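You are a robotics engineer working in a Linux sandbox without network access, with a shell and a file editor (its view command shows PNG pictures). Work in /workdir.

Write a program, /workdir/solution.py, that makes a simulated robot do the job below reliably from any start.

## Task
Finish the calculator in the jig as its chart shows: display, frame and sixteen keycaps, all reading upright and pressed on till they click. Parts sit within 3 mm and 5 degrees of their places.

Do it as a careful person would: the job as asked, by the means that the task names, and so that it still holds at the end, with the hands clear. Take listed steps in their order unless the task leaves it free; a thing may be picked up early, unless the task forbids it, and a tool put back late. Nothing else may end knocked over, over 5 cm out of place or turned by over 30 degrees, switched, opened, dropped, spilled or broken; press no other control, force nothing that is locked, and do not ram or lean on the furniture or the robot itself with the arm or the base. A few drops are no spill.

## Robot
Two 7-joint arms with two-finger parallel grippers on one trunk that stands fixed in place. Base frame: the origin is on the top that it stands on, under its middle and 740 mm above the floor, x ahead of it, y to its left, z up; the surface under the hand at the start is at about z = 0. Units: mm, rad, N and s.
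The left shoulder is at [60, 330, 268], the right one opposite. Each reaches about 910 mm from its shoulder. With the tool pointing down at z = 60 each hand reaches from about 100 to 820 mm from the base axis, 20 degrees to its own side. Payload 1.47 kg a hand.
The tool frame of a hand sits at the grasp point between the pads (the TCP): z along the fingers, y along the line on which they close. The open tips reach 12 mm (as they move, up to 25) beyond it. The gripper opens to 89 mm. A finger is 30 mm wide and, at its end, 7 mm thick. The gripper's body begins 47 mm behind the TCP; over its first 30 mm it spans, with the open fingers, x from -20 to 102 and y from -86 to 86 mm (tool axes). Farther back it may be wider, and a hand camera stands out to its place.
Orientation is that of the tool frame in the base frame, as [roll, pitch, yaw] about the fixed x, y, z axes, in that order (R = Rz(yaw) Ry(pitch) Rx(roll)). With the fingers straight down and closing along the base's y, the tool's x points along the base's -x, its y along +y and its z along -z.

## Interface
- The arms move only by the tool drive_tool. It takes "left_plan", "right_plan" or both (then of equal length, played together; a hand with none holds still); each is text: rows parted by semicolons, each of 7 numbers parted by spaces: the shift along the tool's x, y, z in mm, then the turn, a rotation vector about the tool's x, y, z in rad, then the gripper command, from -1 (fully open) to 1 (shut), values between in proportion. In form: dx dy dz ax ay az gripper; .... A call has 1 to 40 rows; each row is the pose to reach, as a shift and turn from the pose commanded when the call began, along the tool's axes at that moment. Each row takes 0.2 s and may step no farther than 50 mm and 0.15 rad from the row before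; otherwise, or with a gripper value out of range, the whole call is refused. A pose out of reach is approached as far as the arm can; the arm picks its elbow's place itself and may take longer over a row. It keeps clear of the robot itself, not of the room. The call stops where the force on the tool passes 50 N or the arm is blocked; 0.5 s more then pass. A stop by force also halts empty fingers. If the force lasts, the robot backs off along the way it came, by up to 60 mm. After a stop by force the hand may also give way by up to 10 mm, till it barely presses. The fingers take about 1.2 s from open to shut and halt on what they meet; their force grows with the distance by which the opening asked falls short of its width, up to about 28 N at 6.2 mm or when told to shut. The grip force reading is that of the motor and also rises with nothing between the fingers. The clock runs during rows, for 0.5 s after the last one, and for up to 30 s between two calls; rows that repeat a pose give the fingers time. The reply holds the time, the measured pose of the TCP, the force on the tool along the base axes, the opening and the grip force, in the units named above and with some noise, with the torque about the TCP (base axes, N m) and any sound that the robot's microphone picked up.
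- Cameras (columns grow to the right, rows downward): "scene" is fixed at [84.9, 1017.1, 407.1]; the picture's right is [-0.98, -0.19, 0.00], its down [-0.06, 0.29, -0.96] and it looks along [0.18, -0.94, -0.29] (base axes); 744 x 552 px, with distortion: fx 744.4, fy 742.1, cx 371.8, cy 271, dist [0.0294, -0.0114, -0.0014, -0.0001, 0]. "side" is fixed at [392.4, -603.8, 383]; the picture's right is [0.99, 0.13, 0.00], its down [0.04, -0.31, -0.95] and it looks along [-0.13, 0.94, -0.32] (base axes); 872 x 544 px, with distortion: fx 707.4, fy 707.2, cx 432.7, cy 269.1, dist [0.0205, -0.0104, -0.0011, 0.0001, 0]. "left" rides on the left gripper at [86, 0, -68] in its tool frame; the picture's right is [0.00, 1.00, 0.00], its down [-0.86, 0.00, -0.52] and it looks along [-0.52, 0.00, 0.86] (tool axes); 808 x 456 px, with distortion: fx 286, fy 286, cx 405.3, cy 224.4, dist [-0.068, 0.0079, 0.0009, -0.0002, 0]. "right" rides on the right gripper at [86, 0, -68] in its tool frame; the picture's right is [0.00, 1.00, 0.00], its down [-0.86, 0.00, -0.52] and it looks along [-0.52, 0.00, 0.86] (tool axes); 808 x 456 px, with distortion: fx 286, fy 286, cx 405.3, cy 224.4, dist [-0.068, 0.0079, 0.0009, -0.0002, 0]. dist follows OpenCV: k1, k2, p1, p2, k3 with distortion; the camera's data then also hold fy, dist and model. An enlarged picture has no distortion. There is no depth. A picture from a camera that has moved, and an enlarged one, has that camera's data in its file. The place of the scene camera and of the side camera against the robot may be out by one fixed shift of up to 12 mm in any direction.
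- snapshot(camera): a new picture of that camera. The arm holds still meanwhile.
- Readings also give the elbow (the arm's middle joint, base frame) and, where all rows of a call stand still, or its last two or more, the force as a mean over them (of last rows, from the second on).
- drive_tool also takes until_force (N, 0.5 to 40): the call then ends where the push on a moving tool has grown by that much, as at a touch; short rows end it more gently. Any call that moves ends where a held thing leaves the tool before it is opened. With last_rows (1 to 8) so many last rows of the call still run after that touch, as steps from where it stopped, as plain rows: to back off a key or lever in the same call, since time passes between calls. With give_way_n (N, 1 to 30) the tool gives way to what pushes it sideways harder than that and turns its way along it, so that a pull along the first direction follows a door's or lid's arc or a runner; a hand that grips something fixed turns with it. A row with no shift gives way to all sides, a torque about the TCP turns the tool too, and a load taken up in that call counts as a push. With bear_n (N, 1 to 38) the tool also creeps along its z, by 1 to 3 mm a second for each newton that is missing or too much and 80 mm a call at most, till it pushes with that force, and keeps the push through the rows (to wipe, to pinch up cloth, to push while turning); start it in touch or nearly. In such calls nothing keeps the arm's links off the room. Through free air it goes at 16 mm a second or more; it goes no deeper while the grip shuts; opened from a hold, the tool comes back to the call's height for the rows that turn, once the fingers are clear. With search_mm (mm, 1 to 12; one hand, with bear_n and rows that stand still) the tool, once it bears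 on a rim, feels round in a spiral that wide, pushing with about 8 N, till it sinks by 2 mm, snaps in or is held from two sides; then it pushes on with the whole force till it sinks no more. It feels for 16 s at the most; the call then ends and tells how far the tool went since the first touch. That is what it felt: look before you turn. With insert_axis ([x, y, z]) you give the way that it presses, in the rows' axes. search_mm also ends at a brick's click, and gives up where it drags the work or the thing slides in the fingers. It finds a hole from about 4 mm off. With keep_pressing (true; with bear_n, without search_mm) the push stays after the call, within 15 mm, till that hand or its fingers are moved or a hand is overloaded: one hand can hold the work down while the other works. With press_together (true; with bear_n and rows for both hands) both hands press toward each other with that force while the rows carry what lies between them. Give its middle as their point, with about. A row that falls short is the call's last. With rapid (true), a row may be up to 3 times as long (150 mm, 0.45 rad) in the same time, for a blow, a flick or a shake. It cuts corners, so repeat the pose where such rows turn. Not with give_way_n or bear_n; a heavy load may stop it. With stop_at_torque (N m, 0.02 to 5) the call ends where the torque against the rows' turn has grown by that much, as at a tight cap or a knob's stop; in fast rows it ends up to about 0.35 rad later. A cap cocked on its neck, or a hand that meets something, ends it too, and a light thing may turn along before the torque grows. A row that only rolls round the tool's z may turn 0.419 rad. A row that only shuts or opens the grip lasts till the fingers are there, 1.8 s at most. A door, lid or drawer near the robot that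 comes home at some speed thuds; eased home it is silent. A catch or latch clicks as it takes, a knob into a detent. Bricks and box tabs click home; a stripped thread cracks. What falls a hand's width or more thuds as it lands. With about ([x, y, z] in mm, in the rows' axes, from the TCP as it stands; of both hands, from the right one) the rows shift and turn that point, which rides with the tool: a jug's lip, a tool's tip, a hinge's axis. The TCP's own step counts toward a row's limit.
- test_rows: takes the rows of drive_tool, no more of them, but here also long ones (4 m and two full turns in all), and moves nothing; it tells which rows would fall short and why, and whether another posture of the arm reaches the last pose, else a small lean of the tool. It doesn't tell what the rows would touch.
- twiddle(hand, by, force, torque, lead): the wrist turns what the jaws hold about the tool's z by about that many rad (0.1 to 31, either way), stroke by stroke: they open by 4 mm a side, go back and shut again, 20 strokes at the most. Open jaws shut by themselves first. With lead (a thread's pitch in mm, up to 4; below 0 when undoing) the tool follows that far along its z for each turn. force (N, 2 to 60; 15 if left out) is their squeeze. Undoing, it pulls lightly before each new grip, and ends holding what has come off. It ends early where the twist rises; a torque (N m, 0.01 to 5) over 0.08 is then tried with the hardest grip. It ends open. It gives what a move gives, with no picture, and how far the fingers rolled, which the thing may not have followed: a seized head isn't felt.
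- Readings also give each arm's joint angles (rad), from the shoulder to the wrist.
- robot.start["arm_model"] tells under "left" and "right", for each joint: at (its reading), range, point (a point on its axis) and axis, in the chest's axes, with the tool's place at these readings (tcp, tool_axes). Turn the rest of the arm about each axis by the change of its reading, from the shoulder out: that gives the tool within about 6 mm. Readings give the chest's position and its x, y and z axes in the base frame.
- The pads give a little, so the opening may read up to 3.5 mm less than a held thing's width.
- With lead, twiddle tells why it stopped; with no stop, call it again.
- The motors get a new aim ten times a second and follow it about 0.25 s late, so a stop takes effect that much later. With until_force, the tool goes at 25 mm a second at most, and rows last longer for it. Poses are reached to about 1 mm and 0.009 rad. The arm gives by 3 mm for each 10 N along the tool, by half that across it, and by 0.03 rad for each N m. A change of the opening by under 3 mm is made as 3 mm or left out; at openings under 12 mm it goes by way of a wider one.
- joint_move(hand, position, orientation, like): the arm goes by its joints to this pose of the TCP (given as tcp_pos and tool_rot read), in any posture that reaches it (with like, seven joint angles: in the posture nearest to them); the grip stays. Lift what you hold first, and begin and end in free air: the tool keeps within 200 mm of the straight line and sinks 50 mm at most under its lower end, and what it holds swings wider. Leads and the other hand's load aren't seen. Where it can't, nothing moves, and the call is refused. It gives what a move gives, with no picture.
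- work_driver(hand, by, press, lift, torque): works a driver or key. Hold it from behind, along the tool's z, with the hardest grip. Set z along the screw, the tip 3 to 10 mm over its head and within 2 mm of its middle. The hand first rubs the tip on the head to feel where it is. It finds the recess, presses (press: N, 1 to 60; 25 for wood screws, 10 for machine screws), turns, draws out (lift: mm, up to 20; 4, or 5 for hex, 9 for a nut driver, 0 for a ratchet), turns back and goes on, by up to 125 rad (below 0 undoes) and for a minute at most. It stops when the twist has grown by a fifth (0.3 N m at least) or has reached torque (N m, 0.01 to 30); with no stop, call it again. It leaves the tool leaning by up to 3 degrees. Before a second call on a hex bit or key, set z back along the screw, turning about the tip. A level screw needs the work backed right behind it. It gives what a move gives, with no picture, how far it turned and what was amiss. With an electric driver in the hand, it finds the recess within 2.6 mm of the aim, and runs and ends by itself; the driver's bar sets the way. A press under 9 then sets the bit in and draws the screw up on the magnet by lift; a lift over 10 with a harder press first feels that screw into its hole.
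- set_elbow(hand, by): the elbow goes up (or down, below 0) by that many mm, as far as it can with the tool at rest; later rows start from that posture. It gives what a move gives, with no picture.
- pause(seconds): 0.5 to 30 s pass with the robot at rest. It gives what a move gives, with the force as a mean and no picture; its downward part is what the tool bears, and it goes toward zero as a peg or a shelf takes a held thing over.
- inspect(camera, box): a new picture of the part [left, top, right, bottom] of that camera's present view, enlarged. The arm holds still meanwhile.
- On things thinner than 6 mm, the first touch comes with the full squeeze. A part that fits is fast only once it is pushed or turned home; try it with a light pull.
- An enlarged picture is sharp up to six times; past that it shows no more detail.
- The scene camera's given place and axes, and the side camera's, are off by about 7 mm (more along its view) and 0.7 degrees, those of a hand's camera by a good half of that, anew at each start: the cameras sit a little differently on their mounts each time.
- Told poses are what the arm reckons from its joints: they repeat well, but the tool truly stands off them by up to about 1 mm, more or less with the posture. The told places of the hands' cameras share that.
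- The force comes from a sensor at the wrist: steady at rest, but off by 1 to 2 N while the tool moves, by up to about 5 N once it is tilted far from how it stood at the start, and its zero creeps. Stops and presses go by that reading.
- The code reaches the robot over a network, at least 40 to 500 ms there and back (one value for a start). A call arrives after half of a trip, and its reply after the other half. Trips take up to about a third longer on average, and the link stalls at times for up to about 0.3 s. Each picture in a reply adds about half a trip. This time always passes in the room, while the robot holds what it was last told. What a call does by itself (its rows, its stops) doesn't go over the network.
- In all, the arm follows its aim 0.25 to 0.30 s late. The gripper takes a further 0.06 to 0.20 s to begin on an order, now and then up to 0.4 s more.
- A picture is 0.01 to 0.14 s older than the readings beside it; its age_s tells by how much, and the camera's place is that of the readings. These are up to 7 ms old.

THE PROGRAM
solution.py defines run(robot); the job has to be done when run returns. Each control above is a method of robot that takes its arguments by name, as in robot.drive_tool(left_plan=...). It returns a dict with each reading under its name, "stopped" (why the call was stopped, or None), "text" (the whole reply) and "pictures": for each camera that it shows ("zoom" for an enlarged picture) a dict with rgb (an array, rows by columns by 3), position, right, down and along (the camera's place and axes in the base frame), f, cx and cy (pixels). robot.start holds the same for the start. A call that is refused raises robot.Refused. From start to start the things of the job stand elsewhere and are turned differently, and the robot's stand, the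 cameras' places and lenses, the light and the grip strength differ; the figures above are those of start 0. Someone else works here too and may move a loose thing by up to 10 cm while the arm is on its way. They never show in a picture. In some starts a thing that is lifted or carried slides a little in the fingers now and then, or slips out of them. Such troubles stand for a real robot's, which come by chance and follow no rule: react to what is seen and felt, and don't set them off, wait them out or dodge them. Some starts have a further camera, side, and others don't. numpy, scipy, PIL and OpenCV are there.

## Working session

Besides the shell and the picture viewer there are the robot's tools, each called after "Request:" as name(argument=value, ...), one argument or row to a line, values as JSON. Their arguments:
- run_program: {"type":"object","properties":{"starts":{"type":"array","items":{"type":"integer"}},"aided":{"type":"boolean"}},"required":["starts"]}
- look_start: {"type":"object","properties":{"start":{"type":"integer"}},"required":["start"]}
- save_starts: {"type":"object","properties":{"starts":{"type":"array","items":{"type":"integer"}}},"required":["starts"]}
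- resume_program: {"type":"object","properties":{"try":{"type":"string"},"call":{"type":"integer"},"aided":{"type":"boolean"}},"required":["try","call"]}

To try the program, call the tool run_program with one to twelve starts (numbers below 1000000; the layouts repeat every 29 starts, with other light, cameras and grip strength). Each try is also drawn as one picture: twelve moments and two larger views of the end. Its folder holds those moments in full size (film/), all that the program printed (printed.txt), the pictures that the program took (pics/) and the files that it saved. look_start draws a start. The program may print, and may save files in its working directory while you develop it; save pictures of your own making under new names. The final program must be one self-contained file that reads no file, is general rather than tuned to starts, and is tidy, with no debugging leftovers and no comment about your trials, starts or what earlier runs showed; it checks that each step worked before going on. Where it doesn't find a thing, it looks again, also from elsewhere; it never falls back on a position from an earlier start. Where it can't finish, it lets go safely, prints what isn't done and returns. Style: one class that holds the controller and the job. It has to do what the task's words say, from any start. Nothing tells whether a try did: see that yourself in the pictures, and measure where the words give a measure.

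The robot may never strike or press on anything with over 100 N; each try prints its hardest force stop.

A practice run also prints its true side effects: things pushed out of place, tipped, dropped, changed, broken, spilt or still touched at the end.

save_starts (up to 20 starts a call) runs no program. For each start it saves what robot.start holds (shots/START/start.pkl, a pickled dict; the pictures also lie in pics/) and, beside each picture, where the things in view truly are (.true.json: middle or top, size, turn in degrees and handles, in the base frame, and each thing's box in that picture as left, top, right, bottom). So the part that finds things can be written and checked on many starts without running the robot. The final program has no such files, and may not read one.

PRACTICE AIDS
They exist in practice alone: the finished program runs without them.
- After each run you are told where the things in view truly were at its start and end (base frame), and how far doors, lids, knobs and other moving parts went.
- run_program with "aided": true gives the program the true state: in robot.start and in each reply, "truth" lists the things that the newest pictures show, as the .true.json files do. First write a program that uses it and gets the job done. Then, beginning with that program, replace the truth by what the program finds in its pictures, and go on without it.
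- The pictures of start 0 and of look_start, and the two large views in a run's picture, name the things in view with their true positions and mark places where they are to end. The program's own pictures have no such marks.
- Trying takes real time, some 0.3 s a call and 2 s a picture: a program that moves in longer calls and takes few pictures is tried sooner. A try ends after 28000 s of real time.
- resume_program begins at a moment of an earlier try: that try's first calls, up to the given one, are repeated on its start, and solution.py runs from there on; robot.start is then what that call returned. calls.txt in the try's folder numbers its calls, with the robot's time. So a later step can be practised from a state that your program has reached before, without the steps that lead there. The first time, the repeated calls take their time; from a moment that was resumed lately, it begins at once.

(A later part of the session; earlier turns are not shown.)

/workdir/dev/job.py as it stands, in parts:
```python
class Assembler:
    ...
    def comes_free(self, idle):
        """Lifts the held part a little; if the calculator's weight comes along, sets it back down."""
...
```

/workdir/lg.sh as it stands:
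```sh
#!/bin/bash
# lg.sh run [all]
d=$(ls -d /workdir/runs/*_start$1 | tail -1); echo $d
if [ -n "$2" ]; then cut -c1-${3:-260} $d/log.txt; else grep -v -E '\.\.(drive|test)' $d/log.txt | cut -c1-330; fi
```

Request:
run_program(
  starts=[76,83,60,61,67,69,70,72,73,75,79],
  aided=true,
)

```text
start 76: the program ran to its end; ended at 950 s after 609 calls; force stops 0; side effects: none; picture: runs/026_start76/film.png
truly, at the start (base frame, mm): display module middle [460.0, 435.0, 6.0], turned -86.0 degrees; display frame middle [357.0, 129.0, 7.0], turned 47.0 degrees; seven keycap middle [342.0, 443.0, 7.0], turned -18.0 degrees; eight keycap middle [506.0, 428.0, 7.0], turned -71.0 degrees; nine keycap middle [332.0, 393.0, 7.0], turned -176.0 degrees; divide keycap middle [214.0, 125.0, 7.0], turned 58.0 degrees; four keycap middle [178.0, 184.0, 7.0], turned 94.0 degrees; five keycap middle [190.0, 372.0, 7.0], turned -77.0 degrees; six keycap middle [389.0, 399.0, 7.0], turned 23.0 degrees; times keycap middle [205.0, 234.0, 7.0], turned 25.0 degrees; one keycap middle [108.0, 124.0, 7.0], turned 175.0 degrees; two keycap middle [247.0, 413.0, 7.0], turned -159.0 degrees; three keycap middle [298.0, 440.0, 7.0], turned 59.0 degrees; minus keycap middle [576.0, 429.0, 7.0], turned 27.0 degrees; clear keycap middle [300.0, 32.0, 7.0], turned 112.0 degrees; zero keycap middle [122.0, 419.0, 7.0], turned 110.0 degrees
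truly, at the end (base frame, mm): display module middle [408.0, 270.0, 27.0], turned -90.0 degrees; display frame middle [408.0, 270.0, 28.0], turned -90.0 degrees; seven keycap middle [352.0, 312.0, 32.0], turned -91.0 degrees; eight keycap middle [352.0, 284.0, 32.0], turned -90.0 degrees; nine keycap middle [352.0, 256.0, 32.0], turned -90.0 degrees; divide keycap middle [352.0, 228.0, 32.0], turned -90.0 degrees; four keycap middle [323.0, 312.0, 32.0], turned -90.0 degrees; five keycap middle [323.0, 284.0, 32.0], turned -89.0 degrees; six keycap middle [323.0, 256.0, 32.0], turned -90.0 degrees; times keycap middle [323.0, 229.0, 32.0], turned -90.0 degrees; one keycap middle [294.0, 312.0, 32.0], turned -90.0 degrees; two keycap middle [294.0, 284.0, 32.0], turned -90.0 degrees; three keycap middle [294.0, 256.0, 32.0], turned -90.0 degrees; minus keycap middle [294.0, 228.0, 32.0], turned -90.0 degrees; clear keycap middle [265.0, 312.0, 32.0], turned -90.0 degrees; zero keycap middle [265.0, 284.0, 32.0], turned -90.0 degrees

start 83: the program ran to its end; ended at 694 s after 445 calls; force stops 0; side effects: none; picture: runs/026_start83/film.png
truly, at the start (base frame, mm): display module middle [442.0, 507.0, 6.0], turned -86.0 degrees; display frame middle [489.0, 192.0, 7.0], turned -92.0 degrees; seven keycap middle [338.0, 599.0, 7.0], turned -90.0 degrees; eight keycap middle [507.0, 525.0, 7.0], turned -145.0 degrees; nine keycap middle [508.0, 373.0, 7.0], turned -13.0 degrees; divide keycap middle [264.0, 239.0, 7.0], turned 143.0 degrees; four keycap middle [548.0, 101.0, 7.0], turned -174.0 degrees; five keycap middle [93.0, 469.0, 7.0], turned -17.0 degrees; six keycap middle [221.0, 516.0, 7.0], turned -9.0 degrees; times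 keycap middle [91.0, 214.0, 7.0], turned -68.0 degrees; one keycap middle [212.0, 563.0, 7.0], turned -102.0 degrees; two keycap middle [179.0, 270.0, 7.0], turned -149.0 degrees; three keycap middle [262.0, 514.0, 7.0], turned -163.0 degrees; minus keycap middle [139.0, 445.0, 7.0], turned -140.0 degrees; clear keycap middle [340.0, 225.0, 7.0], turned 16.0 degrees; zero keycap middle [181.0, 436.0, 7.0], turned 137.0 degrees
truly, at the end (base frame, mm): display module middle [408.0, 370.0, 27.0], turned -90.0 degrees; display frame middle [408.0, 370.0, 28.0], turned -90.0 degrees; seven keycap middle [352.0, 412.0, 32.0], turned -90.0 degrees; eight keycap middle [352.0, 384.0, 32.0], turned -90.0 degrees; nine keycap middle [352.0, 356.0, 32.0], turned -90.0 degrees; divide keycap middle [352.0, 328.0, 32.0], turned -90.0 degrees; four keycap middle [323.0, 412.0, 32.0], turned -90.0 degrees; five keycap middle [323.0, 384.0, 32.0], turned -90.0 degrees; six keycap middle [323.0, 356.0, 32.0], turned -90.0 degrees; times keycap middle [323.0, 328.0, 32.0], turned -90.0 degrees; one keycap middle [294.0, 412.0, 32.0], turned -90.0 degrees; two keycap middle [294.0, 384.0, 32.0], turned -90.0 degrees; three keycap middle [294.0, 356.0, 32.0], turned -90.0 degrees; minus keycap middle [294.0, 328.0, 32.0], turned -90.0 degrees; clear keycap middle [265.0, 412.0, 32.0], turned -90.0 degrees; zero keycap middle [265.0, 384.0, 32.0], turned -90.0 degrees

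start 60: the program ran to its end; ended at 569 s after 413 calls; force stops 0; side effects: none; picture: runs/026_start60/film.png
truly, at the start (base frame, mm): display module middle [176.0, 731.0, 6.0], turned 159.0 degrees; display frame middle [446.0, 278.0, 7.0], turned -7.0 degrees; seven keycap middle [430.0, 599.0, 7.0], turned -86.0 degrees; eight keycap middle [293.0, 264.0, 7.0], turned 162.0 degrees; nine keycap middle [177.0, 269.0, 7.0], turned -7.0 degrees; divide keycap middle [486.0, 350.0, 7.0], turned -171.0 degrees; four keycap middle [341.0, 212.0, 7.0], turned 125.0 degrees; five keycap middle [364.0, 633.0, 7.0], turned -87.0 degrees; six keycap middle [303.0, 345.0, 7.0], turned 109.0 degrees; times keycap middle [318.0, 653.0, 7.0], turned 111.0 degrees; one keycap middle [112.0, 450.0, 7.0], turned -74.0 degrees; two keycap middle [442.0, 677.0, 7.0], turned 17.0 degrees; three keycap middle [250.0, 275.0, 7.0], turned 136.0 degrees; minus keycap middle [314.0, 606.0, 7.0], turned -166.0 degrees; clear keycap middle [357.0, 309.0, 7.0], turned 106.0 degrees; zero keycap middle [206.0, 639.0, 7.0], turned -57.0 degrees
truly, at the end (base frame, mm): display module middle [408.0, 470.0, 27.0], turned -90.0 degrees; display frame middle [408.0, 470.0, 28.0], turned -90.0 degrees; seven keycap middle [352.0, 512.0, 32.0], turned -90.0 degrees; eight keycap middle [352.0, 484.0, 32.0], turned -90.0 degrees; nine keycap middle [352.0, 456.0, 32.0], turned -90.0 degrees; divide keycap middle [352.0, 428.0, 32.0], turned -90.0 degrees; four keycap middle [323.0, 512.0, 32.0], turned -90.0 degrees; five keycap middle [323.0, 484.0, 32.0], turned -90.0 degrees; six keycap middle [323.0, 456.0, 32.0], turned -90.0 degrees; times keycap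 middle [323.0, 428.0, 32.0], turned -90.0 degrees; one keycap middle [294.0, 512.0, 32.0], turned -90.0 degrees; two keycap middle [294.0, 484.0, 32.0], turned -89.0 degrees; three keycap middle [294.0, 456.0, 32.0], turned -90.0 degrees; minus keycap middle [294.0, 428.0, 32.0], turned -90.0 degrees; clear keycap middle [265.0, 512.0, 32.0], turned -90.0 degrees; zero keycap middle [265.0, 484.0, 32.0], turned -90.0 degrees

start 61: the program ran to its end; ended at 567 s after 420 calls; force stops 0; side effects: none; picture: runs/026_start61/film.png
truly, at the start (base frame, mm): display module middle [446.0, 637.0, 6.0], turned -85.0 degrees; display frame middle [492.0, 363.0, 7.0], turned -95.0 degrees; seven keycap middle [318.0, 592.0, 7.0], turned -86.0 degrees; eight keycap middle [218.0, 579.0, 7.0], turned 121.0 degrees; nine keycap middle [246.0, 282.0, 7.0], turned 70.0 degrees; divide keycap middle [249.0, 623.0, 7.0], turned 71.0 degrees; four keycap middle [419.0, 322.0, 7.0], turned -168.0 degrees; five keycap middle [59.0, 504.0, 7.0], turned 123.0 degrees; six keycap middle [493.0, 509.0, 7.0], turned -121.0 degrees; times keycap middle [467.0, 210.0, 7.0], turned -47.0 degrees; one keycap middle [291.0, 336.0, 7.0], turned -57.0 degrees; two keycap middle [301.0, 663.0, 7.0], turned 174.0 degrees; three keycap middle [36.0, 560.0, 7.0], turned 9.0 degrees; minus keycap middle [398.0, 656.0, 7.0], turned 20.0 degrees; clear keycap middle [137.0, 441.0, 7.0], turned 29.0 degrees; zero keycap middle [187.0, 390.0, 7.0], turned -30.0 degrees
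truly, at the end (base frame, mm): display module middle [408.0, 470.0, 27.0], turned -90.0 degrees; display frame middle [408.0, 470.0, 28.0], turned 90.0 degrees; seven keycap middle [352.0, 512.0, 32.0], turned -90.0 degrees; eight keycap middle [352.0, 484.0, 32.0], turned -90.0 degrees; nine keycap middle [352.0, 456.0, 32.0], turned -90.0 degrees; divide keycap middle [352.0, 428.0, 32.0], turned -90.0 degrees; four keycap middle [323.0, 512.0, 32.0], turned -90.0 degrees; five keycap middle [323.0, 484.0, 32.0], turned -90.0 degrees; six keycap middle [323.0, 456.0, 32.0], turned -90.0 degrees; times keycap middle [323.0, 428.0, 32.0], turned -90.0 degrees; one keycap middle [294.0, 512.0, 32.0], turned -90.0 degrees; two keycap middle [294.0, 484.0, 32.0], turned -90.0 degrees; three keycap middle [294.0, 456.0, 32.0], turned -90.0 degrees; minus keycap middle [294.0, 428.0, 32.0], turned -90.0 degrees; clear keycap middle [265.0, 512.0, 32.0], turned -90.0 degrees; zero keycap middle [265.0, 484.0, 32.0], turned -90.0 degrees

start 67: the program ran to its end; ended at 677 s after 394 calls; force stops 0; side effects: none; picture: runs/026_start67/film.png
truly, at the start (base frame, mm): display module middle [402.0, 628.0, 6.0], turned -97.0 degrees; display frame middle [493.0, 300.0, 7.0], turned -98.0 degrees; seven keycap middle [273.0, 648.0, 7.0], turned 61.0 degrees; eight keycap middle [202.0, 503.0, 7.0], turned 158.0 degrees; nine keycap middle [249.0, 283.0, 7.0], turned -107.0 degrees; divide keycap middle [248.0, 350.0, 7.0], turned -46.0 degrees; four keycap middle [379.0, 347.0, 7.0], turned -70.0 degrees; five keycap middle [224.0, 674.0, 7.0], turned -151.0 degrees; six keycap middle [500.0, 561.0, 7.0], turned 160.0 degrees; times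 keycap middle [144.0, 439.0, 7.0], turned 9.0 degrees; one keycap middle [433.0, 350.0, 7.0], turned -102.0 degrees; two keycap middle [139.0, 491.0, 7.0], turned -154.0 degrees; three keycap middle [138.0, 608.0, 7.0], turned -102.0 degrees; minus keycap middle [271.0, 593.0, 7.0], turned -106.0 degrees; clear keycap middle [182.0, 657.0, 7.0], turned -45.0 degrees; zero keycap middle [147.0, 700.0, 7.0], turned 52.0 degrees
truly, at the end (base frame, mm): display module middle [408.0, 470.0, 27.0], turned -90.0 degrees; display frame middle [408.0, 470.0, 28.0], turned 91.0 degrees; seven keycap middle [352.0, 512.0, 32.0], turned -90.0 degrees; eight keycap middle [352.0, 484.0, 32.0], turned -90.0 degrees; nine keycap middle [352.0, 456.0, 32.0], turned -89.0 degrees; divide keycap middle [352.0, 428.0, 32.0], turned -90.0 degrees; four keycap middle [323.0, 512.0, 32.0], turned -90.0 degrees; five keycap middle [323.0, 484.0, 32.0], turned -90.0 degrees; six keycap middle [323.0, 456.0, 32.0], turned -90.0 degrees; times keycap middle [323.0, 428.0, 32.0], turned -90.0 degrees; one keycap middle [294.0, 512.0, 32.0], turned -90.0 degrees; two keycap middle [294.0, 484.0, 32.0], turned -89.0 degrees; three keycap middle [294.0, 456.0, 32.0], turned -90.0 degrees; minus keycap middle [294.0, 428.0, 32.0], turned -90.0 degrees; clear keycap middle [265.0, 512.0, 32.0], turned -90.0 degrees; zero keycap middle [265.0, 484.0, 32.0], turned -90.0 degrees

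start 69: the program ran to its end; ended at 730 s after 457 calls; force stops 0; side effects: none; picture: runs/026_start69/film.png
truly, at the start (base frame, mm): display module middle [417.0, 298.0, 6.0], turned 172.0 degrees; display frame middle [452.0, -49.0, 7.0], turned -101.0 degrees; seven keycap middle [269.0, 388.0, 7.0], turned -19.0 degrees; eight keycap middle [458.0, 40.0, 7.0], turned 5.0 degrees; nine keycap middle [159.0, 252.0, 7.0], turned -79.0 degrees; divide keycap middle [285.0, 30.0, 7.0], turned -86.0 degrees; four keycap middle [110.0, 215.0, 7.0], turned 46.0 degrees; five keycap middle [267.0, 309.0, 7.0], turned -152.0 degrees; six keycap middle [492.0, 102.0, 7.0], turned -130.0 degrees; times keycap middle [100.0, 54.0, 7.0], turned -59.0 degrees; one keycap middle [333.0, -19.0, 7.0], turned -11.0 degrees; two keycap middle [371.0, 369.0, 7.0], turned 149.0 degrees; three keycap middle [137.0, 129.0, 7.0], turned 159.0 degrees; minus keycap middle [198.0, 385.0, 7.0], turned 19.0 degrees; clear keycap middle [203.0, 181.0, 7.0], turned 9.0 degrees; zero keycap middle [197.0, 320.0, 7.0], turned -50.0 degrees
truly, at the end (base frame, mm): display module middle [408.0, 170.0, 27.0], turned -90.0 degrees; display frame middle [408.0, 170.0, 28.0], turned 90.0 degrees; seven keycap middle [352.0, 212.0, 32.0], turned -90.0 degrees; eight keycap middle [352.0, 184.0, 32.0], turned -90.0 degrees; nine keycap middle [352.0, 156.0, 32.0], turned -90.0 degrees; divide keycap middle [352.0, 128.0, 32.0], turned -90.0 degrees; four keycap middle [323.0, 212.0, 32.0], turned -90.0 degrees; five keycap middle [323.0, 184.0, 32.0], turned -90.0 degrees; six keycap middle [323.0, 156.0, 32.0], turned -90.0 degrees; times keycap middle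 [323.0, 128.0, 32.0], turned -90.0 degrees; one keycap middle [294.0, 212.0, 32.0], turned -90.0 degrees; two keycap middle [294.0, 184.0, 32.0], turned -90.0 degrees; three keycap middle [294.0, 156.0, 32.0], turned -90.0 degrees; minus keycap middle [294.0, 128.0, 32.0], turned -90.0 degrees; clear keycap middle [265.0, 212.0, 32.0], turned -90.0 degrees; zero keycap middle [265.0, 184.0, 32.0], turned -90.0 degrees

start 70: the program ran to its end; ended at 712 s after 463 calls; force stops 0; side effects: none; picture: runs/026_start70/film.png
truly, at the start (base frame, mm): display module middle [402.0, 323.0, 6.0], turned 84.0 degrees; display frame middle [404.0, -77.0, 7.0], turned -14.0 degrees; seven keycap middle [315.0, -8.0, 7.0], turned 178.0 degrees; eight keycap middle [372.0, 241.0, 7.0], turned 3.0 degrees; nine keycap middle [380.0, 0.0, 7.0], turned 50.0 degrees; divide keycap middle [143.0, -58.0, 7.0], turned 176.0 degrees; four keycap middle [180.0, -78.0, 7.0], turned 165.0 degrees; five keycap middle [324.0, 257.0, 7.0], turned -84.0 degrees; six keycap middle [57.0, 178.0, 7.0], turned 137.0 degrees; times keycap middle [258.0, -72.0, 7.0], turned 77.0 degrees; one keycap middle [232.0, 249.0, 7.0], turned 21.0 degrees; two keycap middle [443.0, 131.0, 7.0], turned -168.0 degrees; three keycap middle [231.0, 323.0, 7.0], turned -144.0 degrees; minus keycap middle [168.0, 272.0, 7.0], turned -93.0 degrees; clear keycap middle [211.0, -24.0, 7.0], turned -138.0 degrees; zero keycap middle [443.0, 204.0, 7.0], turned 118.0 degrees
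truly, at the end (base frame, mm): display module middle [358.0, 120.0, 27.0], turned -90.0 degrees; display frame middle [358.0, 120.0, 28.0], turned -90.0 degrees; seven keycap middle [302.0, 162.0, 32.0], turned -90.0 degrees; eight keycap middle [302.0, 134.0, 32.0], turned -90.0 degrees; nine keycap middle [302.0, 106.0, 32.0], turned -90.0 degrees; divide keycap middle [302.0, 78.0, 32.0], turned -90.0 degrees; four keycap middle [273.0, 162.0, 32.0], turned -90.0 degrees; five keycap middle [273.0, 134.0, 32.0], turned -90.0 degrees; six keycap middle [273.0, 106.0, 32.0], turned -90.0 degrees; times keycap middle [273.0, 78.0, 32.0], turned -90.0 degrees; one keycap middle [244.0, 162.0, 32.0], turned -90.0 degrees; two keycap middle [244.0, 134.0, 32.0], turned -90.0 degrees; three keycap middle [244.0, 106.0, 32.0], turned -90.0 degrees; minus keycap middle [244.0, 78.0, 32.0], turned -90.0 degrees; clear keycap middle [215.0, 162.0, 32.0], turned -90.0 degrees; zero keycap middle [215.0, 134.0, 32.0], turned -90.0 degrees

start 72: the program ran to its end; ended at 692 s after 484 calls; force stops 0; side effects: none; picture: runs/026_start72/film.png
truly, at the start (base frame, mm): display module middle [219.0, 347.0, 6.0], turned -112.0 degrees; display frame middle [388.0, -64.0, 7.0], turned -115.0 degrees; seven keycap middle [294.0, 294.0, 7.0], turned 22.0 degrees; eight keycap middle [286.0, 248.0, 7.0], turned -140.0 degrees; nine keycap middle [87.0, 61.0, 7.0], turned 125.0 degrees; divide keycap middle [163.0, -86.0, 7.0], turned -65.0 degrees; four keycap middle [122.0, 134.0, 7.0], turned -143.0 degrees; five keycap middle [157.0, 288.0, 7.0], turned -75.0 degrees; six keycap middle [475.0, 374.0, 7.0], turned 71.0 degrees; times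 keycap middle [120.0, -28.0, 7.0], turned -53.0 degrees; one keycap middle [131.0, 86.0, 7.0], turned 41.0 degrees; two keycap middle [342.0, 263.0, 7.0], turned 177.0 degrees; three keycap middle [205.0, 251.0, 7.0], turned -105.0 degrees; minus keycap middle [423.0, 248.0, 7.0], turned -102.0 degrees; clear keycap middle [236.0, -72.0, 7.0], turned 18.0 degrees; zero keycap middle [439.0, 52.0, 7.0], turned -86.0 degrees
truly, at the end (base frame, mm): display module middle [358.0, 120.0, 27.0], turned -90.0 degrees; display frame middle [358.0, 120.0, 28.0], turned 90.0 degrees; seven keycap middle [302.0, 162.0, 32.0], turned -90.0 degrees; eight keycap middle [302.0, 134.0, 32.0], turned -90.0 degrees; nine keycap middle [302.0, 106.0, 32.0], turned -90.0 degrees; divide keycap middle [302.0, 78.0, 32.0], turned -89.0 degrees; four keycap middle [273.0, 162.0, 32.0], turned -90.0 degrees; five keycap middle [273.0, 134.0, 32.0], turned -90.0 degrees; six keycap middle [273.0, 106.0, 32.0], turned -90.0 degrees; times keycap middle [273.0, 78.0, 32.0], turned -90.0 degrees; one keycap middle [244.0, 162.0, 32.0], turned -90.0 degrees; two keycap middle [244.0, 134.0, 32.0], turned -90.0 degrees; three keycap middle [244.0, 106.0, 32.0], turned -90.0 degrees; minus keycap middle [244.0, 78.0, 32.0], turned -90.0 degrees; clear keycap middle [215.0, 162.0, 32.0], turned -90.0 degrees; zero keycap middle [215.0, 134.0, 32.0], turned -90.0 degrees

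start 73: the program ran to its end; ended at 642 s after 418 calls; force stops 0; side effects: none; picture: runs/026_start73/film.png
truly, at the start (base frame, mm): display module middle [478.0, 462.0, 6.0], turned -79.0 degrees; display frame middle [330.0, 41.0, 7.0], turned -150.0 degrees; seven keycap middle [109.0, 419.0, 7.0], turned 100.0 degrees; eight keycap middle [455.0, 151.0, 7.0], turned -92.0 degrees; nine keycap middle [183.0, 230.0, 7.0], turned 81.0 degrees; divide keycap middle [371.0, 397.0, 7.0], turned 64.0 degrees; four keycap middle [173.0, 286.0, 7.0], turned -95.0 degrees; five keycap middle [223.0, 393.0, 7.0], turned 124.0 degrees; six keycap middle [419.0, 462.0, 7.0], turned 111.0 degrees; times keycap middle [421.0, 112.0, 7.0], turned 108.0 degrees; one keycap middle [183.0, 177.0, 7.0], turned -103.0 degrees; two keycap middle [188.0, 440.0, 7.0], turned 27.0 degrees; three keycap middle [370.0, 449.0, 7.0], turned 144.0 degrees; minus keycap middle [487.0, 295.0, 7.0], turned -85.0 degrees; clear keycap middle [169.0, 40.0, 7.0], turned -167.0 degrees; zero keycap middle [489.0, 237.0, 7.0], turned 179.0 degrees
truly, at the end (base frame, mm): display module middle [408.0, 270.0, 27.0], turned -90.0 degrees; display frame middle [408.0, 270.0, 28.0], turned 90.0 degrees; seven keycap middle [352.0, 312.0, 32.0], turned -90.0 degrees; eight keycap middle [352.0, 284.0, 32.0], turned -90.0 degrees; nine keycap middle [352.0, 256.0, 32.0], turned -90.0 degrees; divide keycap middle [352.0, 228.0, 32.0], turned -90.0 degrees; four keycap middle [323.0, 312.0, 32.0], turned -91.0 degrees; five keycap middle [323.0, 284.0, 32.0], turned -90.0 degrees; six keycap middle [323.0, 256.0, 32.0], turned -90.0 degrees; times keycap middle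 [323.0, 228.0, 32.0], turned -90.0 degrees; one keycap middle [294.0, 312.0, 32.0], turned -90.0 degrees; two keycap middle [294.0, 284.0, 32.0], turned -90.0 degrees; three keycap middle [294.0, 256.0, 32.0], turned -90.0 degrees; minus keycap middle [294.0, 228.0, 32.0], turned -90.0 degrees; clear keycap middle [265.0, 313.0, 32.0], turned -91.0 degrees; zero keycap middle [265.0, 285.0, 32.0], turned -90.0 degrees

start 75: the program ran to its end; ended at 1069 s after 623 calls; force stops 0; side effects: none; picture: runs/026_start75/film.png
truly, at the start (base frame, mm): display module middle [448.0, 398.0, 6.0], turned -128.0 degrees; display frame middle [426.0, 9.0, 7.0], turned -107.0 degrees; seven keycap middle [178.0, 202.0, 7.0], turned 105.0 degrees; eight keycap middle [90.0, 132.0, 7.0], turned -111.0 degrees; nine keycap middle [261.0, 291.0, 7.0], turned -76.0 degrees; divide keycap middle [174.0, 62.0, 7.0], turned 39.0 degrees; four keycap middle [309.0, 277.0, 7.0], turned 73.0 degrees; five keycap middle [180.0, 260.0, 7.0], turned -97.0 degrees; six keycap middle [494.0, 46.0, 7.0], turned -11.0 degrees; times keycap middle [481.0, 243.0, 7.0], turned 90.0 degrees; one keycap middle [235.0, -58.0, 7.0], turned 134.0 degrees; two keycap middle [105.0, 183.0, 7.0], turned 179.0 degrees; three keycap middle [187.0, 385.0, 7.0], turned 176.0 degrees; minus keycap middle [317.0, 50.0, 7.0], turned 178.0 degrees; clear keycap middle [172.0, 325.0, 7.0], turned -15.0 degrees; zero keycap middle [324.0, 315.0, 7.0], turned -174.0 degrees
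truly, at the end (base frame, mm): display module middle [408.0, 170.0, 27.0], turned -90.0 degrees; display frame middle [408.0, 170.0, 28.0], turned 90.0 degrees; seven keycap middle [352.0, 212.0, 32.0], turned -90.0 degrees; eight keycap middle [352.0, 184.0, 32.0], turned -90.0 degrees; nine keycap middle [352.0, 156.0, 32.0], turned -90.0 degrees; divide keycap middle [352.0, 128.0, 32.0], turned -90.0 degrees; four keycap middle [323.0, 212.0, 32.0], turned -90.0 degrees; five keycap middle [323.0, 184.0, 32.0], turned -90.0 degrees; six keycap middle [323.0, 156.0, 32.0], turned -90.0 degrees; times keycap middle [323.0, 128.0, 32.0], turned -90.0 degrees; one keycap middle [294.0, 212.0, 32.0], turned -90.0 degrees; two keycap middle [294.0, 184.0, 32.0], turned -90.0 degrees; three keycap middle [294.0, 156.0, 32.0], turned -90.0 degrees; minus keycap middle [294.0, 128.0, 32.0], turned -90.0 degrees; clear keycap middle [265.0, 212.0, 32.0], turned -90.0 degrees; zero keycap middle [265.0, 184.0, 32.0], turned -90.0 degrees

start 79: the program ran to its end; ended at 552 s after 401 calls; force stops 0; side effects: none; picture: runs/026_start79/film.png
truly, at the start (base frame, mm): display module middle [474.0, 442.0, 6.0], turned -95.0 degrees; display frame middle [115.0, 130.0, 7.0], turned 159.0 degrees; seven keycap middle [173.0, 492.0, 7.0], turned 40.0 degrees; eight keycap middle [282.0, 88.0, 7.0], turned 81.0 degrees; nine keycap middle [183.0, 212.0, 7.0], turned -127.0 degrees; divide keycap middle [343.0, 67.0, 7.0], turned 124.0 degrees; four keycap middle [402.0, 90.0, 7.0], turned -52.0 degrees; five keycap middle [202.0, 432.0, 7.0], turned -119.0 degrees; six keycap middle [416.0, 424.0, 7.0], turned 100.0 degrees; times keycap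 middle [323.0, 389.0, 7.0], turned 162.0 degrees; one keycap middle [208.0, 72.0, 7.0], turned 162.0 degrees; two keycap middle [286.0, 447.0, 7.0], turned 108.0 degrees; three keycap middle [394.0, 531.0, 7.0], turned 22.0 degrees; minus keycap middle [257.0, 498.0, 7.0], turned -107.0 degrees; clear keycap middle [260.0, 409.0, 7.0], turned 177.0 degrees; zero keycap middle [377.0, 399.0, 7.0], turned -85.0 degrees
truly, at the end (base frame, mm): display module middle [408.0, 270.0, 27.0], turned -90.0 degrees; display frame middle [408.0, 270.0, 28.0], turned 90.0 degrees; seven keycap middle [352.0, 312.0, 32.0], turned -90.0 degrees; eight keycap middle [352.0, 284.0, 32.0], turned -90.0 degrees; nine keycap middle [352.0, 256.0, 32.0], turned -90.0 degrees; divide keycap middle [352.0, 228.0, 32.0], turned -89.0 degrees; four keycap middle [323.0, 312.0, 32.0], turned -90.0 degrees; five keycap middle [323.0, 284.0, 32.0], turned -90.0 degrees; six keycap middle [323.0, 256.0, 32.0], turned -90.0 degrees; times keycap middle [323.0, 228.0, 32.0], turned -90.0 degrees; one keycap middle [294.0, 312.0, 32.0], turned -90.0 degrees; two keycap middle [294.0, 284.0, 32.0], turned -90.0 degrees; three keycap middle [294.0, 256.0, 32.0], turned -90.0 degrees; minus keycap middle [294.0, 228.0, 32.0], turned -90.0 degrees; clear keycap middle [265.0, 312.0, 32.0], turned -91.0 degrees; zero keycap middle [265.0, 284.0, 32.0], turned -90.0 degrees
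```

```bash
cd /workdir; for s in 76 83 60 61 67 69 70 72 73 75 79; do echo -n "$s: "; tail -1 runs/026_start$s/log.txt; grep -c "comes_free.*False" runs/026_start$s/log.txt; done; ./ev.sh 76 83 75
```

```text
76: The calculator is finished.
0
83: The calculator is finished.
0
60: The calculator is finished.
0
61: The calculator is finished.
0
67: The calculator is finished.
0
69: The calculator is finished.
0
70: The calculator is finished.
0
72: The calculator is finished.
0
73: The calculator is finished.
0
75: The calculator is finished.
0
79: The calculator is finished.
0
== /workdir/runs/026_start76
 90 205 pick (display w32.0 [ 0. 0. 17.05] r0.00/0.0) True -> False
 104 224 all_round display [460. 435. 11.] -> (([460.2, 435.4, 5.5]), 'tilt 0') true [460.0, 435.0, 6.0] tilt 0
 118 237 comes_free 0.6 -> True
 119 STOPPED <[460. 435.4 51.3] h-1.51 p0.00> row 3 : the held thing left the tool; the commanded pose is now the measured one
 123 240 pick (display w32.0 [-0.3 -0.51 18.4 ] r-0.00/0.0) True -> False
 136 261 all_round display [460. 435. 44.] -> (([461.8, 436.5, 5.5]), 'tilt 0') true [461.0, 436.0, 6.0] tilt 0
 151 272 pick (display w32.0 [ 0. 0. 17.05] r0.00/0.0) True -> False
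 166 298 all_round display [462. 436. 11.] -> (([461.6, 436.8, 5.5]), 'tilt 0') true [461.0, 436.0, 6.0] tilt 0
 166 302 plan_direct display -> (display w32.0 [-1.01 -0. 19.55] r-0.20/0.0)
 188 311 pick (display w32.0 [-1.01 -0. 19.55] r-0.20/0.0) True -> False
 202 339 all_round display [462. 437. 11.] -> (([461.7, 436.5, 5.5]), 'tilt 0') true [461.0, 436.0, 6.0] tilt 0
 218 349 pick (display w32.0 [-0. -0. 17.05] r-0.00/-0.0) True -> False
 232 366 all_round display [462. 437. 11.] -> (([461.7, 436.5, 5.5]), 'tilt 0') true [461.0, 436.0, 6.0] tilt 0
 232 369 plan_direct display -> (display w32.0 [ 1.01 -0. 19.55] r0.20/-0.0)
 251 380 pick (display w32.0 [ 1.01 -0. 19.55] r0.20/-0.0) True -> False
 265 403 all_round display [462. 437. 11.] -> (([461.7, 436.5, 5.5]), 'tilt 0') true [461.0, 436.0, 6.0] tilt 0
 265 406 plan_direct display -> (display w32.0 [ 1.01 0. 19.55] r0.20/0.0)
 282 414 pick (display w32.0 [ 1.01 0. 19.55] r0.20/0.0) True -> False
 296 453 all_round display [462. 436. 11.] -> (([461.8, 436.7, 5.5]), 'tilt 0') true [461.0, 436.0, 6.0] tilt 0
 296 457 plan_direct display -> (display w32.0 [-1.01 -0. 19.55] r-0.20/-0.0)
 314 465 pick (display w32.0 [-1.01 -0. 19.55] r-0.20/-0.0) True -> False
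 328 484 all_round display [462. 437. 11.] -> (([461.5, 436.7, 5.5]), 'tilt 0') true [461.0, 436.0, 6.0] tilt 0
 328 486 plan_direct display -> (display w32.0 [-1.01 -0. 19.55] r-0.20/0.0)
 344 496 comes_free 0.5 -> True
 349 501 take_aim -> <[408.2 274.9 51.2] h1.57 p-0.20> [[0.3, 0.7], [0.2, 0.6], [0.1, 0.3], [-0.0, 0.1]]
 352 504 bear_down 12 0.0  (([408.6, 274.4, 52.3]), 0)
 354 507 bear_down 28 0.0  (([408.5, 274.3, 51.1]), 1)
 357 509 install display -> True
 464 620 pick (/ w19.0 [ 0. 0. 17.5] r0.00/0.0) True -> False
 478 638 all_round / [215. 126. 13.] -> (([152.8, 130.3, 6.5]), 'tilt 0') true [153.0, 130.0, 7.0] tilt 0
 492 651 comes_free -0.1 -> True
 494 STOPPED <[158.2 129.8 53.3] h-0.50 p0.00> row 1 : the held thing left the tool; the commanded pose is now the measured one
 494 653 press_home -> False
 510 670 all_round / [179. 130. 53.] -> (([154.1, 130.5, 6.5]), 'tilt 0') true [154.0, 130.0, 7.0] tilt 0
 527 684 comes_free 0.6 -> True
 539 696 bear_down 12 0.3  (([352.8, 228.6, 55.4]), 6)
 541 698 install / -> True
 608 765 plan_direct x -> None
 608 782 plan_rescue x -> (x w19.0 [-4.39 0. 16.46] r0.20/0.0)
 629 788 comes_free 0.4 -> True
 653 808 comes_free -0.2 -> True
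 661 816 bear_down 12 -0.1  (([323.4, 228. , 55.5]), 10)
 664 818 install x -> True
 727 869 plan_direct - -> None
 727 883 plan_rescue - -> (- w19.0 [-1.54 -0. 20.77] r-0.34/0.0)
 754 890 comes_free 0.2 -> True
 775 906 comes_free -0.2 -> True
 785 916 bear_down 12 -0.1  (([294.1, 228.5, 55.1]), 14)
 788 918 install - -> True
 810 937 plan_direct 0 -> None
 810 950 plan_rescue 0 -> (0 w19.0 [-2.16 0. 21.05] r-0.48/0.0)
 831 956 comes_free 0.6 -> True
 853 971 comes_free 0.5 -> True
 865 980 bear_down 12 0.0  (([265.3, 284.2, 55.6]), 16)
 867 982 install 0 -> True
 867 984 plan_direct = -> None
 867 998 plan_rescue = -> (= w19.0 [-7.37 -0. 18.84] r-0.20/0.0)
 890 1004 comes_free 0.2 -> True
 912 1019 comes_free 0.2 -> True
 919 1025 bear_down 12 0.1  (([264.9, 257.8, 55.8]), 17)
 921 1026 install = -> True
worst check    check 1.6 frame 0.86 [ 1.22 -0.02  0.  ]
The calculator is finished.
== /workdir/runs/026_start83
 223 300 pick (9 w19.0 [ 0. 0. 17.5] r0.00/0.0) True -> False
 238 316 all_round 9 [508. 373. 13.] -> (([478.4, 378.7, 6.5]), 'tilt 0') true [478.0, 379.0, 7.0] tilt 0
 262 335 comes_free 0.1 -> True
 271 348 bear_down 12 0.0  (([352.6, 355.8, 55.8]), 5)
 273 350 install 9 -> True
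 385 459 plan_direct x -> None
 385 476 plan_rescue x -> (x w19.0 [-1.54 -0. 20.77] r-0.34/-0.0)
 408 485 comes_free 0.5 -> True
 429 506 comes_free 0.2 -> True
 438 515 bear_down 12 0.5  (([323.1, 328. , 55.9]), 10)
 441 517 install x -> True
 570 659 plan_direct 0 -> None
 570 678 plan_rescue 0 -> (0 w19.0 [-1.49 -0. 17.65] r-0.20/0.0)
 600 688 comes_free 0.7 -> True
 623 708 comes_free 0.4 -> True
 634 719 bear_down 12 0.5  (([264.7, 384.1, 56. ]), 16)
 637 721 install 0 -> True
worst check    check 1.6 frame 0.77 [ 0.26 -1.33 -0.  ]
The calculator is finished.
== /workdir/runs/026_start75
 89 197 pick (display w32.0 [ 0. 0. 17.05] r0.00/0.0) True -> False
 106 232 all_round display [449. 398. 11.] -> (([448.5, 398.3, 5.5]), 'tilt 0') true [448.0, 398.0, 6.0] tilt 0
 121 243 pick (display w32.0 [ 0. 0. 17.05] r0.00/0.0) True -> False
 137 268 all_round display [448. 398. 11.] -> (([448.7, 398.1, 5.5]), 'tilt 0') true [448.0, 398.0, 6.0] tilt 0
 151 278 pick (display w32.0 [ 0. 0. 17.05] r0.00/0.0) True -> False
 168 301 all_round display [449. 398. 11.] -> (([448.6, 398.3, 5.5]), 'tilt 0') true [448.0, 398.0, 6.0] tilt 0
 182 310 pick (display w32.0 [ 0. 0. 17.05] r0.00/0.0) True -> False
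 199 340 all_round display [449. 398. 11.] -> (([448.5, 398.1, 5.5]), 'tilt 0') true [448.0, 398.0, 6.0] tilt 0
 215 350 pick (display w32.0 [ 0. 0. 17.05] r0.00/0.0) True -> False
 231 378 all_round display [449. 398. 11.] -> (([448.4, 398.4, 5.5]), 'tilt 0') true [448.0, 398.0, 6.0] tilt 0
 249 388 pick (display w32.0 [ 0. 0. 17.05] r0.00/0.0) True -> False
 265 412 all_round display [448. 398. 11.] -> (([448.5, 398.3, 5.5]), 'tilt 0') true [448.0, 398.0, 6.0] tilt 0
 280 426 pick (display w32.0 [ 0. 0. 17.05] r0.00/0.0) True -> False
 296 448 all_round display [449. 398. 11.] -> (([448.5, 398.2, 5.5]), 'tilt 0') true [448.0, 398.0, 6.0] tilt 0
 312 458 pick (display w32.0 [ 0. 0. 17.05] r0.00/0.0) True -> False
 328 490 all_round display [449. 398. 11.] -> (([448.4, 398.3, 5.5]), 'tilt 0') true [448.0, 398.0, 6.0] tilt 0
 344 501 pick (display w32.0 [ 0. 0. 17.05] r0.00/0.0) True -> False
 360 525 all_round display [448. 398. 11.] -> (([448.6, 398.4, 5.5]), 'tilt 0') true [448.0, 398.0, 6.0] tilt 0
 375 534 pick (display w32.0 [ 0. 0. 17.05] r0.00/0.0) True -> False
 375 534 install display -> False
 391 556 all_round display [449. 398. 11.] -> (([448.6, 398.2, 5.5]), 'tilt 0') true [448.0, 398.0, 6.0] tilt 0
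 407 566 pick (display w32.0 [ 0. 0. 17.05] r0.00/0.0) True -> False
 424 592 all_round display [449. 398. 11.] -> (([448.7, 398.3, 5.5]), 'tilt 0') true [448.0, 398.0, 6.0] tilt 0
 438 603 pick (display w32.0 [ 0. 0. 17.05] r0.00/0.0) True -> False
 454 626 all_round display [449. 398. 11.] -> (([448.6, 398.3, 5.5]), 'tilt 0') true [448.0, 398.0, 6.0] tilt 0
 471 636 pick (display w32.0 [ 0. 0. 17.05] r0.00/0.0) True -> False
 487 661 all_round display [449. 398. 11.] -> (([448.8, 398.4, 5.5]), 'tilt 0') true [448.0, 398.0, 6.0] tilt 0
 502 673 pick (display w32.0 [ 0. 0. 17.05] r0.00/0.0) True -> False
 519 696 all_round display [449. 398. 11.] -> (([448.7, 398.2, 5.5]), 'tilt 0') true [448.0, 398.0, 6.0] tilt 0
 541 713 comes_free 0.0 -> True
 549 724 bear_down 12 -0.5  (([408.5, 170.5, 48.7]), 1)
 552 726 install display -> True
 712 880 plan_direct 5 -> (5 w19.0 [-1.01 -0. 20. ] r-0.20/0.0)
 719 885 move_elbow -40 -> None 0.34
 721 885 move_elbow -60 -> None 0.4
 723 886 move_elbow 200 -> None 0.4
 725 887 move_elbow -40 -> None 0.4
 727 888 move_elbow -60 -> None 0.4
 729 889 move_elbow 200 -> None 0.4
 732 891 pick (5 w19.0 [-1.01 -0. 20. ] r-0.20/0.0) True -> False
 749 907 all_round 5 [180. 261. 13.] -> (([180.1, 260.4, 6.5]), 'tilt 0') true [180.0, 260.0, 7.0] tilt 0
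 749 910 plan_direct 5 -> (5 w19.0 [-1.01 -0. 20. ] r-0.20/0.0)
 768 920 comes_free -0.2 -> True
 772 925 take_aim -> <[329.4 183.9 57.8] h0.00 p-0.20> [[0.1, -0.2]]
 776 927 bear_down 12 -0.6  (([328.8, 184.5, 57.8]), 8)
 778 928 install 5 -> True
 947 1059 plan_direct C -> None
 947 1072 plan_rescue C -> (C w19.0 [-1.54 -0. 20.77] r-0.34/-0.0)
 968 1078 comes_free -0.5 -> True
 988 1093 comes_free -0.1 -> True
 997 1101 bear_down 12 -0.4  (([265.6, 213. , 55.8]), 15)
 999 1102 install C -> True
worst check    check 1.6 frame 0.87 [ 0.71 -0.29 -0.  ]
The calculator is finished.
```

```bash
cd /workdir && sed -n 280,322p dev/job.py; ./lg.sh 75 all 250 | sed -n '/survey -1/,$p' | head -30; ls runs/026_start75/pics | head -80 | tr '\n' ' '
```

```text
        spots = np.vstack([plane(low, high, 2.5, z).reshape(-1, 3) for z in np.arange(7, 48, 2.5)])
        gap, height = self.off_jig(spots), spots[:, 2]
        spots = spots[np.where(gap > 12, height < 23, (height > 26) | (gap > 0))]
        known = {**self.loose, **{part: self.seat(part) for part in self.seated}}
        others = [middle_of(part, pose) for part, pose in known.items() if (part in KEYPAD) == (name in KEYPAD)]
        score, box = find_box(views, name, spots, np.reshape(others, (-1, 3)))
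        if score > 0.6:
            self.loose[name] = top_of(views, name, box)

    def locate(self, name):
        """Makes sure that a loose part's place is known, looking ever farther from where it was missed."""
        spot = self.missed.pop(name, None)
        if name not in self.loose and spot is not None:
            self.look_all_round(name, spot)
        for side in (1, -1):
            if name not in self.loose:
                self.survey(side)
        places = carry(self.board, plane((-130, -210), (150, 210), 140).reshape(-1, 3))
        for place in sorted(places, key=lambda at: np.linalg.norm(at - (self.board[:3, 3] if spot is None else spot))):
            if name not in self.loose:
                self.look_all_round(name, place)
        return name in self.loose

    def look_closely(self, grasp):
        """Measures a part on the table, and its neighbours, from just above; tells whether the grasp still suits."""
        name = grasp.name
        planned = self.loose.pop(name)
        spot, reach = planned[:2, 3], 32 if name in KEYPAD else 15
        if name in KEYPAD:
            view = self.close_view(plane(spot - 40, spot + 40, 10, 13))
        else:
            view = self.close_view(carry(planned, part_points(name)), 30)
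        self.note(read_parts(view, name, spot - reach, spot + reach))
        if name not in self.loose:
            return False
        if name == "frame" and self.loose[name][:3, 0] @ planned[:3, 0] < 0:
            self.loose[name] = self.loose[name] @ level(0, 0, 0, PI)
        pose = self.loose[name]
        grasp.looks = None if name == "frame" else likeness(name, view, pose)
        change = change_of(np.linalg.inv(planned) @ pose)
        return (np.linalg.norm(change[:3]) < 6 and np.linalg.norm(change[3:]) < 0.1
                and self.room_for(grasp, pose, self.obstacles(name)) > 0)

   75  188 survey -1 -> None 
   75  189 plan_direct display -> G(display w32.0 [ 0.    0.   17.05] r0.00/0.0) 
   88      ..drive 23  <[430.8 397.6  67. ] h0.86 p-0.00> F [0.2, -0.1, 0.0] w 42.5 q [-0.2 -0.   0.1  2.6 -0.   0.6  0.7] elb 560.9 
   89      ..drive 2  <[448.4 398.   63. ] h0.91 p0.00> F [0.0, 0.2, 0.1] w 42.5 q [-0.2  0.1  0.1  2.5 -0.   0.6  0.7] elb 558.1 
   89  197 pick G(display w32.0 [ 0.    0.   17.05] r0.00/0.0) True -> False 
   94      ..drive 16  <[431.7 398.4 149.8] h2.58 p-0.00> F [0.3, -0.2, -0.4] w 88.9 q [-0.3 -0.2  0.1  2.5  0.   0.8  2.4] elb 565.0 
   98      ..drive 15  <[431.3 398.5 150.1] h0.98 p-0.00> F [-0.2, 0.2, 0.1] w 88.9 q [-0.2 -0.2 -0.   2.5 -0.   0.9  0.8] elb 566.2 
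  102      ..drive 15  <[431.5 398.1 150. ] h-0.61 p0.00> F [0.6, 0.1, 0.1] w 88.9 q [-0.  -0.2 -0.2  2.5 -0.   0.8 -0.8] elb 565.1 
  106      ..drive 15  <[432.  398.8 150. ] h-2.22 p-0.00> F [0.1, -0.1, 0.3] w 88.9 q [ 0.2 -0.2 -0.3  2.5 -0.1  0.8 -2.3] elb 565.2 
  106  232 all_round display [449. 398.  11.] -> (array([448.5, 398.3,   5.5]), 'tilt 0') true [448.0, 398.0, 6.0] tilt 0
  106  235 plan_direct display -> G(display w32.0 [ 0.    0.   17.05] r0.00/0.0) 
  119      ..drive 23  <[430.4 398.7  80.6] h0.28 p-0.00> F [0.1, 0.2, 0.0] w 42.8 q [-0.  -0.  -0.2  2.6 -0.   0.6  0.1] elb 563.1 
  121      ..drive 7  <[449.  398.6  62.6] h0.92 p0.00> F [0.1, -0.4, 0.1] w 42.8 q [-0.   0.1 -0.1  2.5  0.   0.6  0.7] elb 557.1 
  121  243 pick G(display w32.0 [ 0.    0.   17.05] r0.00/0.0) True -> False 
  126      ..drive 16  <[431.6 398.2 150.1] h2.58 p-0.00> F [0.4, -0.1, 0.1] w 88.9 q [-0.1 -0.2 -0.1  2.5 -0.   0.8  2.4] elb 566.1 
  130      ..drive 15  <[431.6 397.9 149.8] h0.98 p-0.00> F [0.0, 0.0, 0.1] w 88.9 q [ 0.  -0.2 -0.2  2.5 -0.   0.9  0.8] elb 565.0 
  134      ..drive 15  <[431.5 398.3 150.4] h-0.61 p-0.00> F [0.4, -0.1, 0.1] w 88.9 q [ 0.2 -0.2 -0.3  2.5 -0.1  0.9 -0.7] elb 565.1 
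  137      ..drive 15  <[431.6 398.5 149.9] h-2.22 p-0.00> F [0.1, 0.0, 0.0] w 88.9 q [ 0.3 -0.2 -0.5  2.5 -0.1  0.8 -2.3] elb 563.9 
  137  268 all_round display [448. 398.  11.] -> (array([448.7, 398.1,   5.5]), 'tilt 0') true [448.0, 398.0, 6.0] tilt 0
  137  271 plan_direct display -> G(display w32.0 [ 0.    0.   17.05] r0.00/0.0) 
  149      ..drive 23  <[431.  398.5  79.4] h0.29 p-0.01> F [-0.2, 0.0, 0.3] w 42.8 q [ 0.1 -0.  -0.3  2.6 -0.   0.6  0.1] elb 563.0 
  151      ..drive 7  <[449.  398.6  63.5] h0.92 p0.00> F [0.6, -0.3, -0.1] w 42.8 q [ 0.1  0.1 -0.3  2.5  0.   0.6  0.7] elb 557.1 
  151  278 pick G(display w32.0 [ 0.    0.   17.05] r0.00/0.0) True -> False 
  156      ..drive 16  <[431.  397.8 150.5] h2.58 p-0.00> F [0.1, -0.1, -0.4] w 88.9 q [ 0.1 -0.2 -0.2  2.5 -0.1  0.8  2.4] elb 564.9 
  160      ..drive 15  <[431.7 397.7 150. ] h0.98 p-0.00> F [0.1, -0.1, 0.3] w 88.9 q [ 0.2 -0.2 -0.4  2.5 -0.1  0.9  0.9] elb 565.0 
  164      ..drive 15  <[431.3 397.3 149.8] h-0.62 p-0.00> F [0.0, 0.2, 0.0] w 88.9 q [ 0.4 -0.2 -0.6  2.5 -0.2  0.9 -0.7] elb 563.1 
  168      ..drive 15  <[431.6 398.9 150.1] h-2.22 p0.00> F [0.3, 0.0, 0.0] w 88.9 q [ 0.7 -0.3 -0.8  2.5 -0.3  0.9 -2.2] elb 559.0 
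  168  301 all_round display [449. 398.  11.] -> (array([448.6, 398.3,   5.5]), 'tilt 0') true [448.0, 398.0, 6.0] tilt 0
  168  304 plan_direct display -> G(display w32.0 [ 0.    0.   17.05] r0.00/0.0) 
  180      ..drive 23  <[432.  398.3  80.1] h0.29 p0.00> F [0.3, 0.2, 0.1] w 43.2 q [ 0.4 -0.  -0.6  2.6 -0.   0.6  0.1] elb 562.9 
000_left.json 000_left.png 000_right.json 000_right.png 000_scene.json 000_scene.png 000_side.json 000_side.png 008_left.json 008_left.png 010_left.json 010_left.png 013_zoom.json 013_zoom.png 015_zoom.json 015_zoom.png 018_zoom.json 018_zoom.png 020_zoom.json 020_zoom.png 023_zoom.json 023_zoom.png 025_zoom.json 025_zoom.png 028_zoom.json 028_zoom.png 032_left.json 032_left.png 035_left.json 035_left.png 036_zoom.json 036_zoom.png 038_zoom.json 038_zoom.png 039_zoom.json 039_zoom.png 040_zoom.json 040_zoom.png 043_left.json 043_left.png 044_zoom.json 044_zoom.png 046_zoom.json 046_zoom.png 047_zoom.json 047_zoom.png 048_zoom.json 048_zoom.png 051_left.json 051_left.png 052_zoom.json 052_zoom.png 053_zoom.json 053_zoom.png 055_zoom.json 055_zoom.png 056_zoom.json 056_zoom.png 062_zoom.json 062_zoom.png 065_zoom.json 065_zoom.png 067_zoom.json 067_zoom.png 070_zoom.json 070_zoom.png 072_zoom.json 072_zoom.png 079_zoom.json 079_zoom.png 081_zoom.json 081_zoom.png 084_zoom.json 084_zoom.png 086_zoom.json 086_zoom.png 089_zoom.json 089_zoom.png 095_zoom.json 095_zoom.png 
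```

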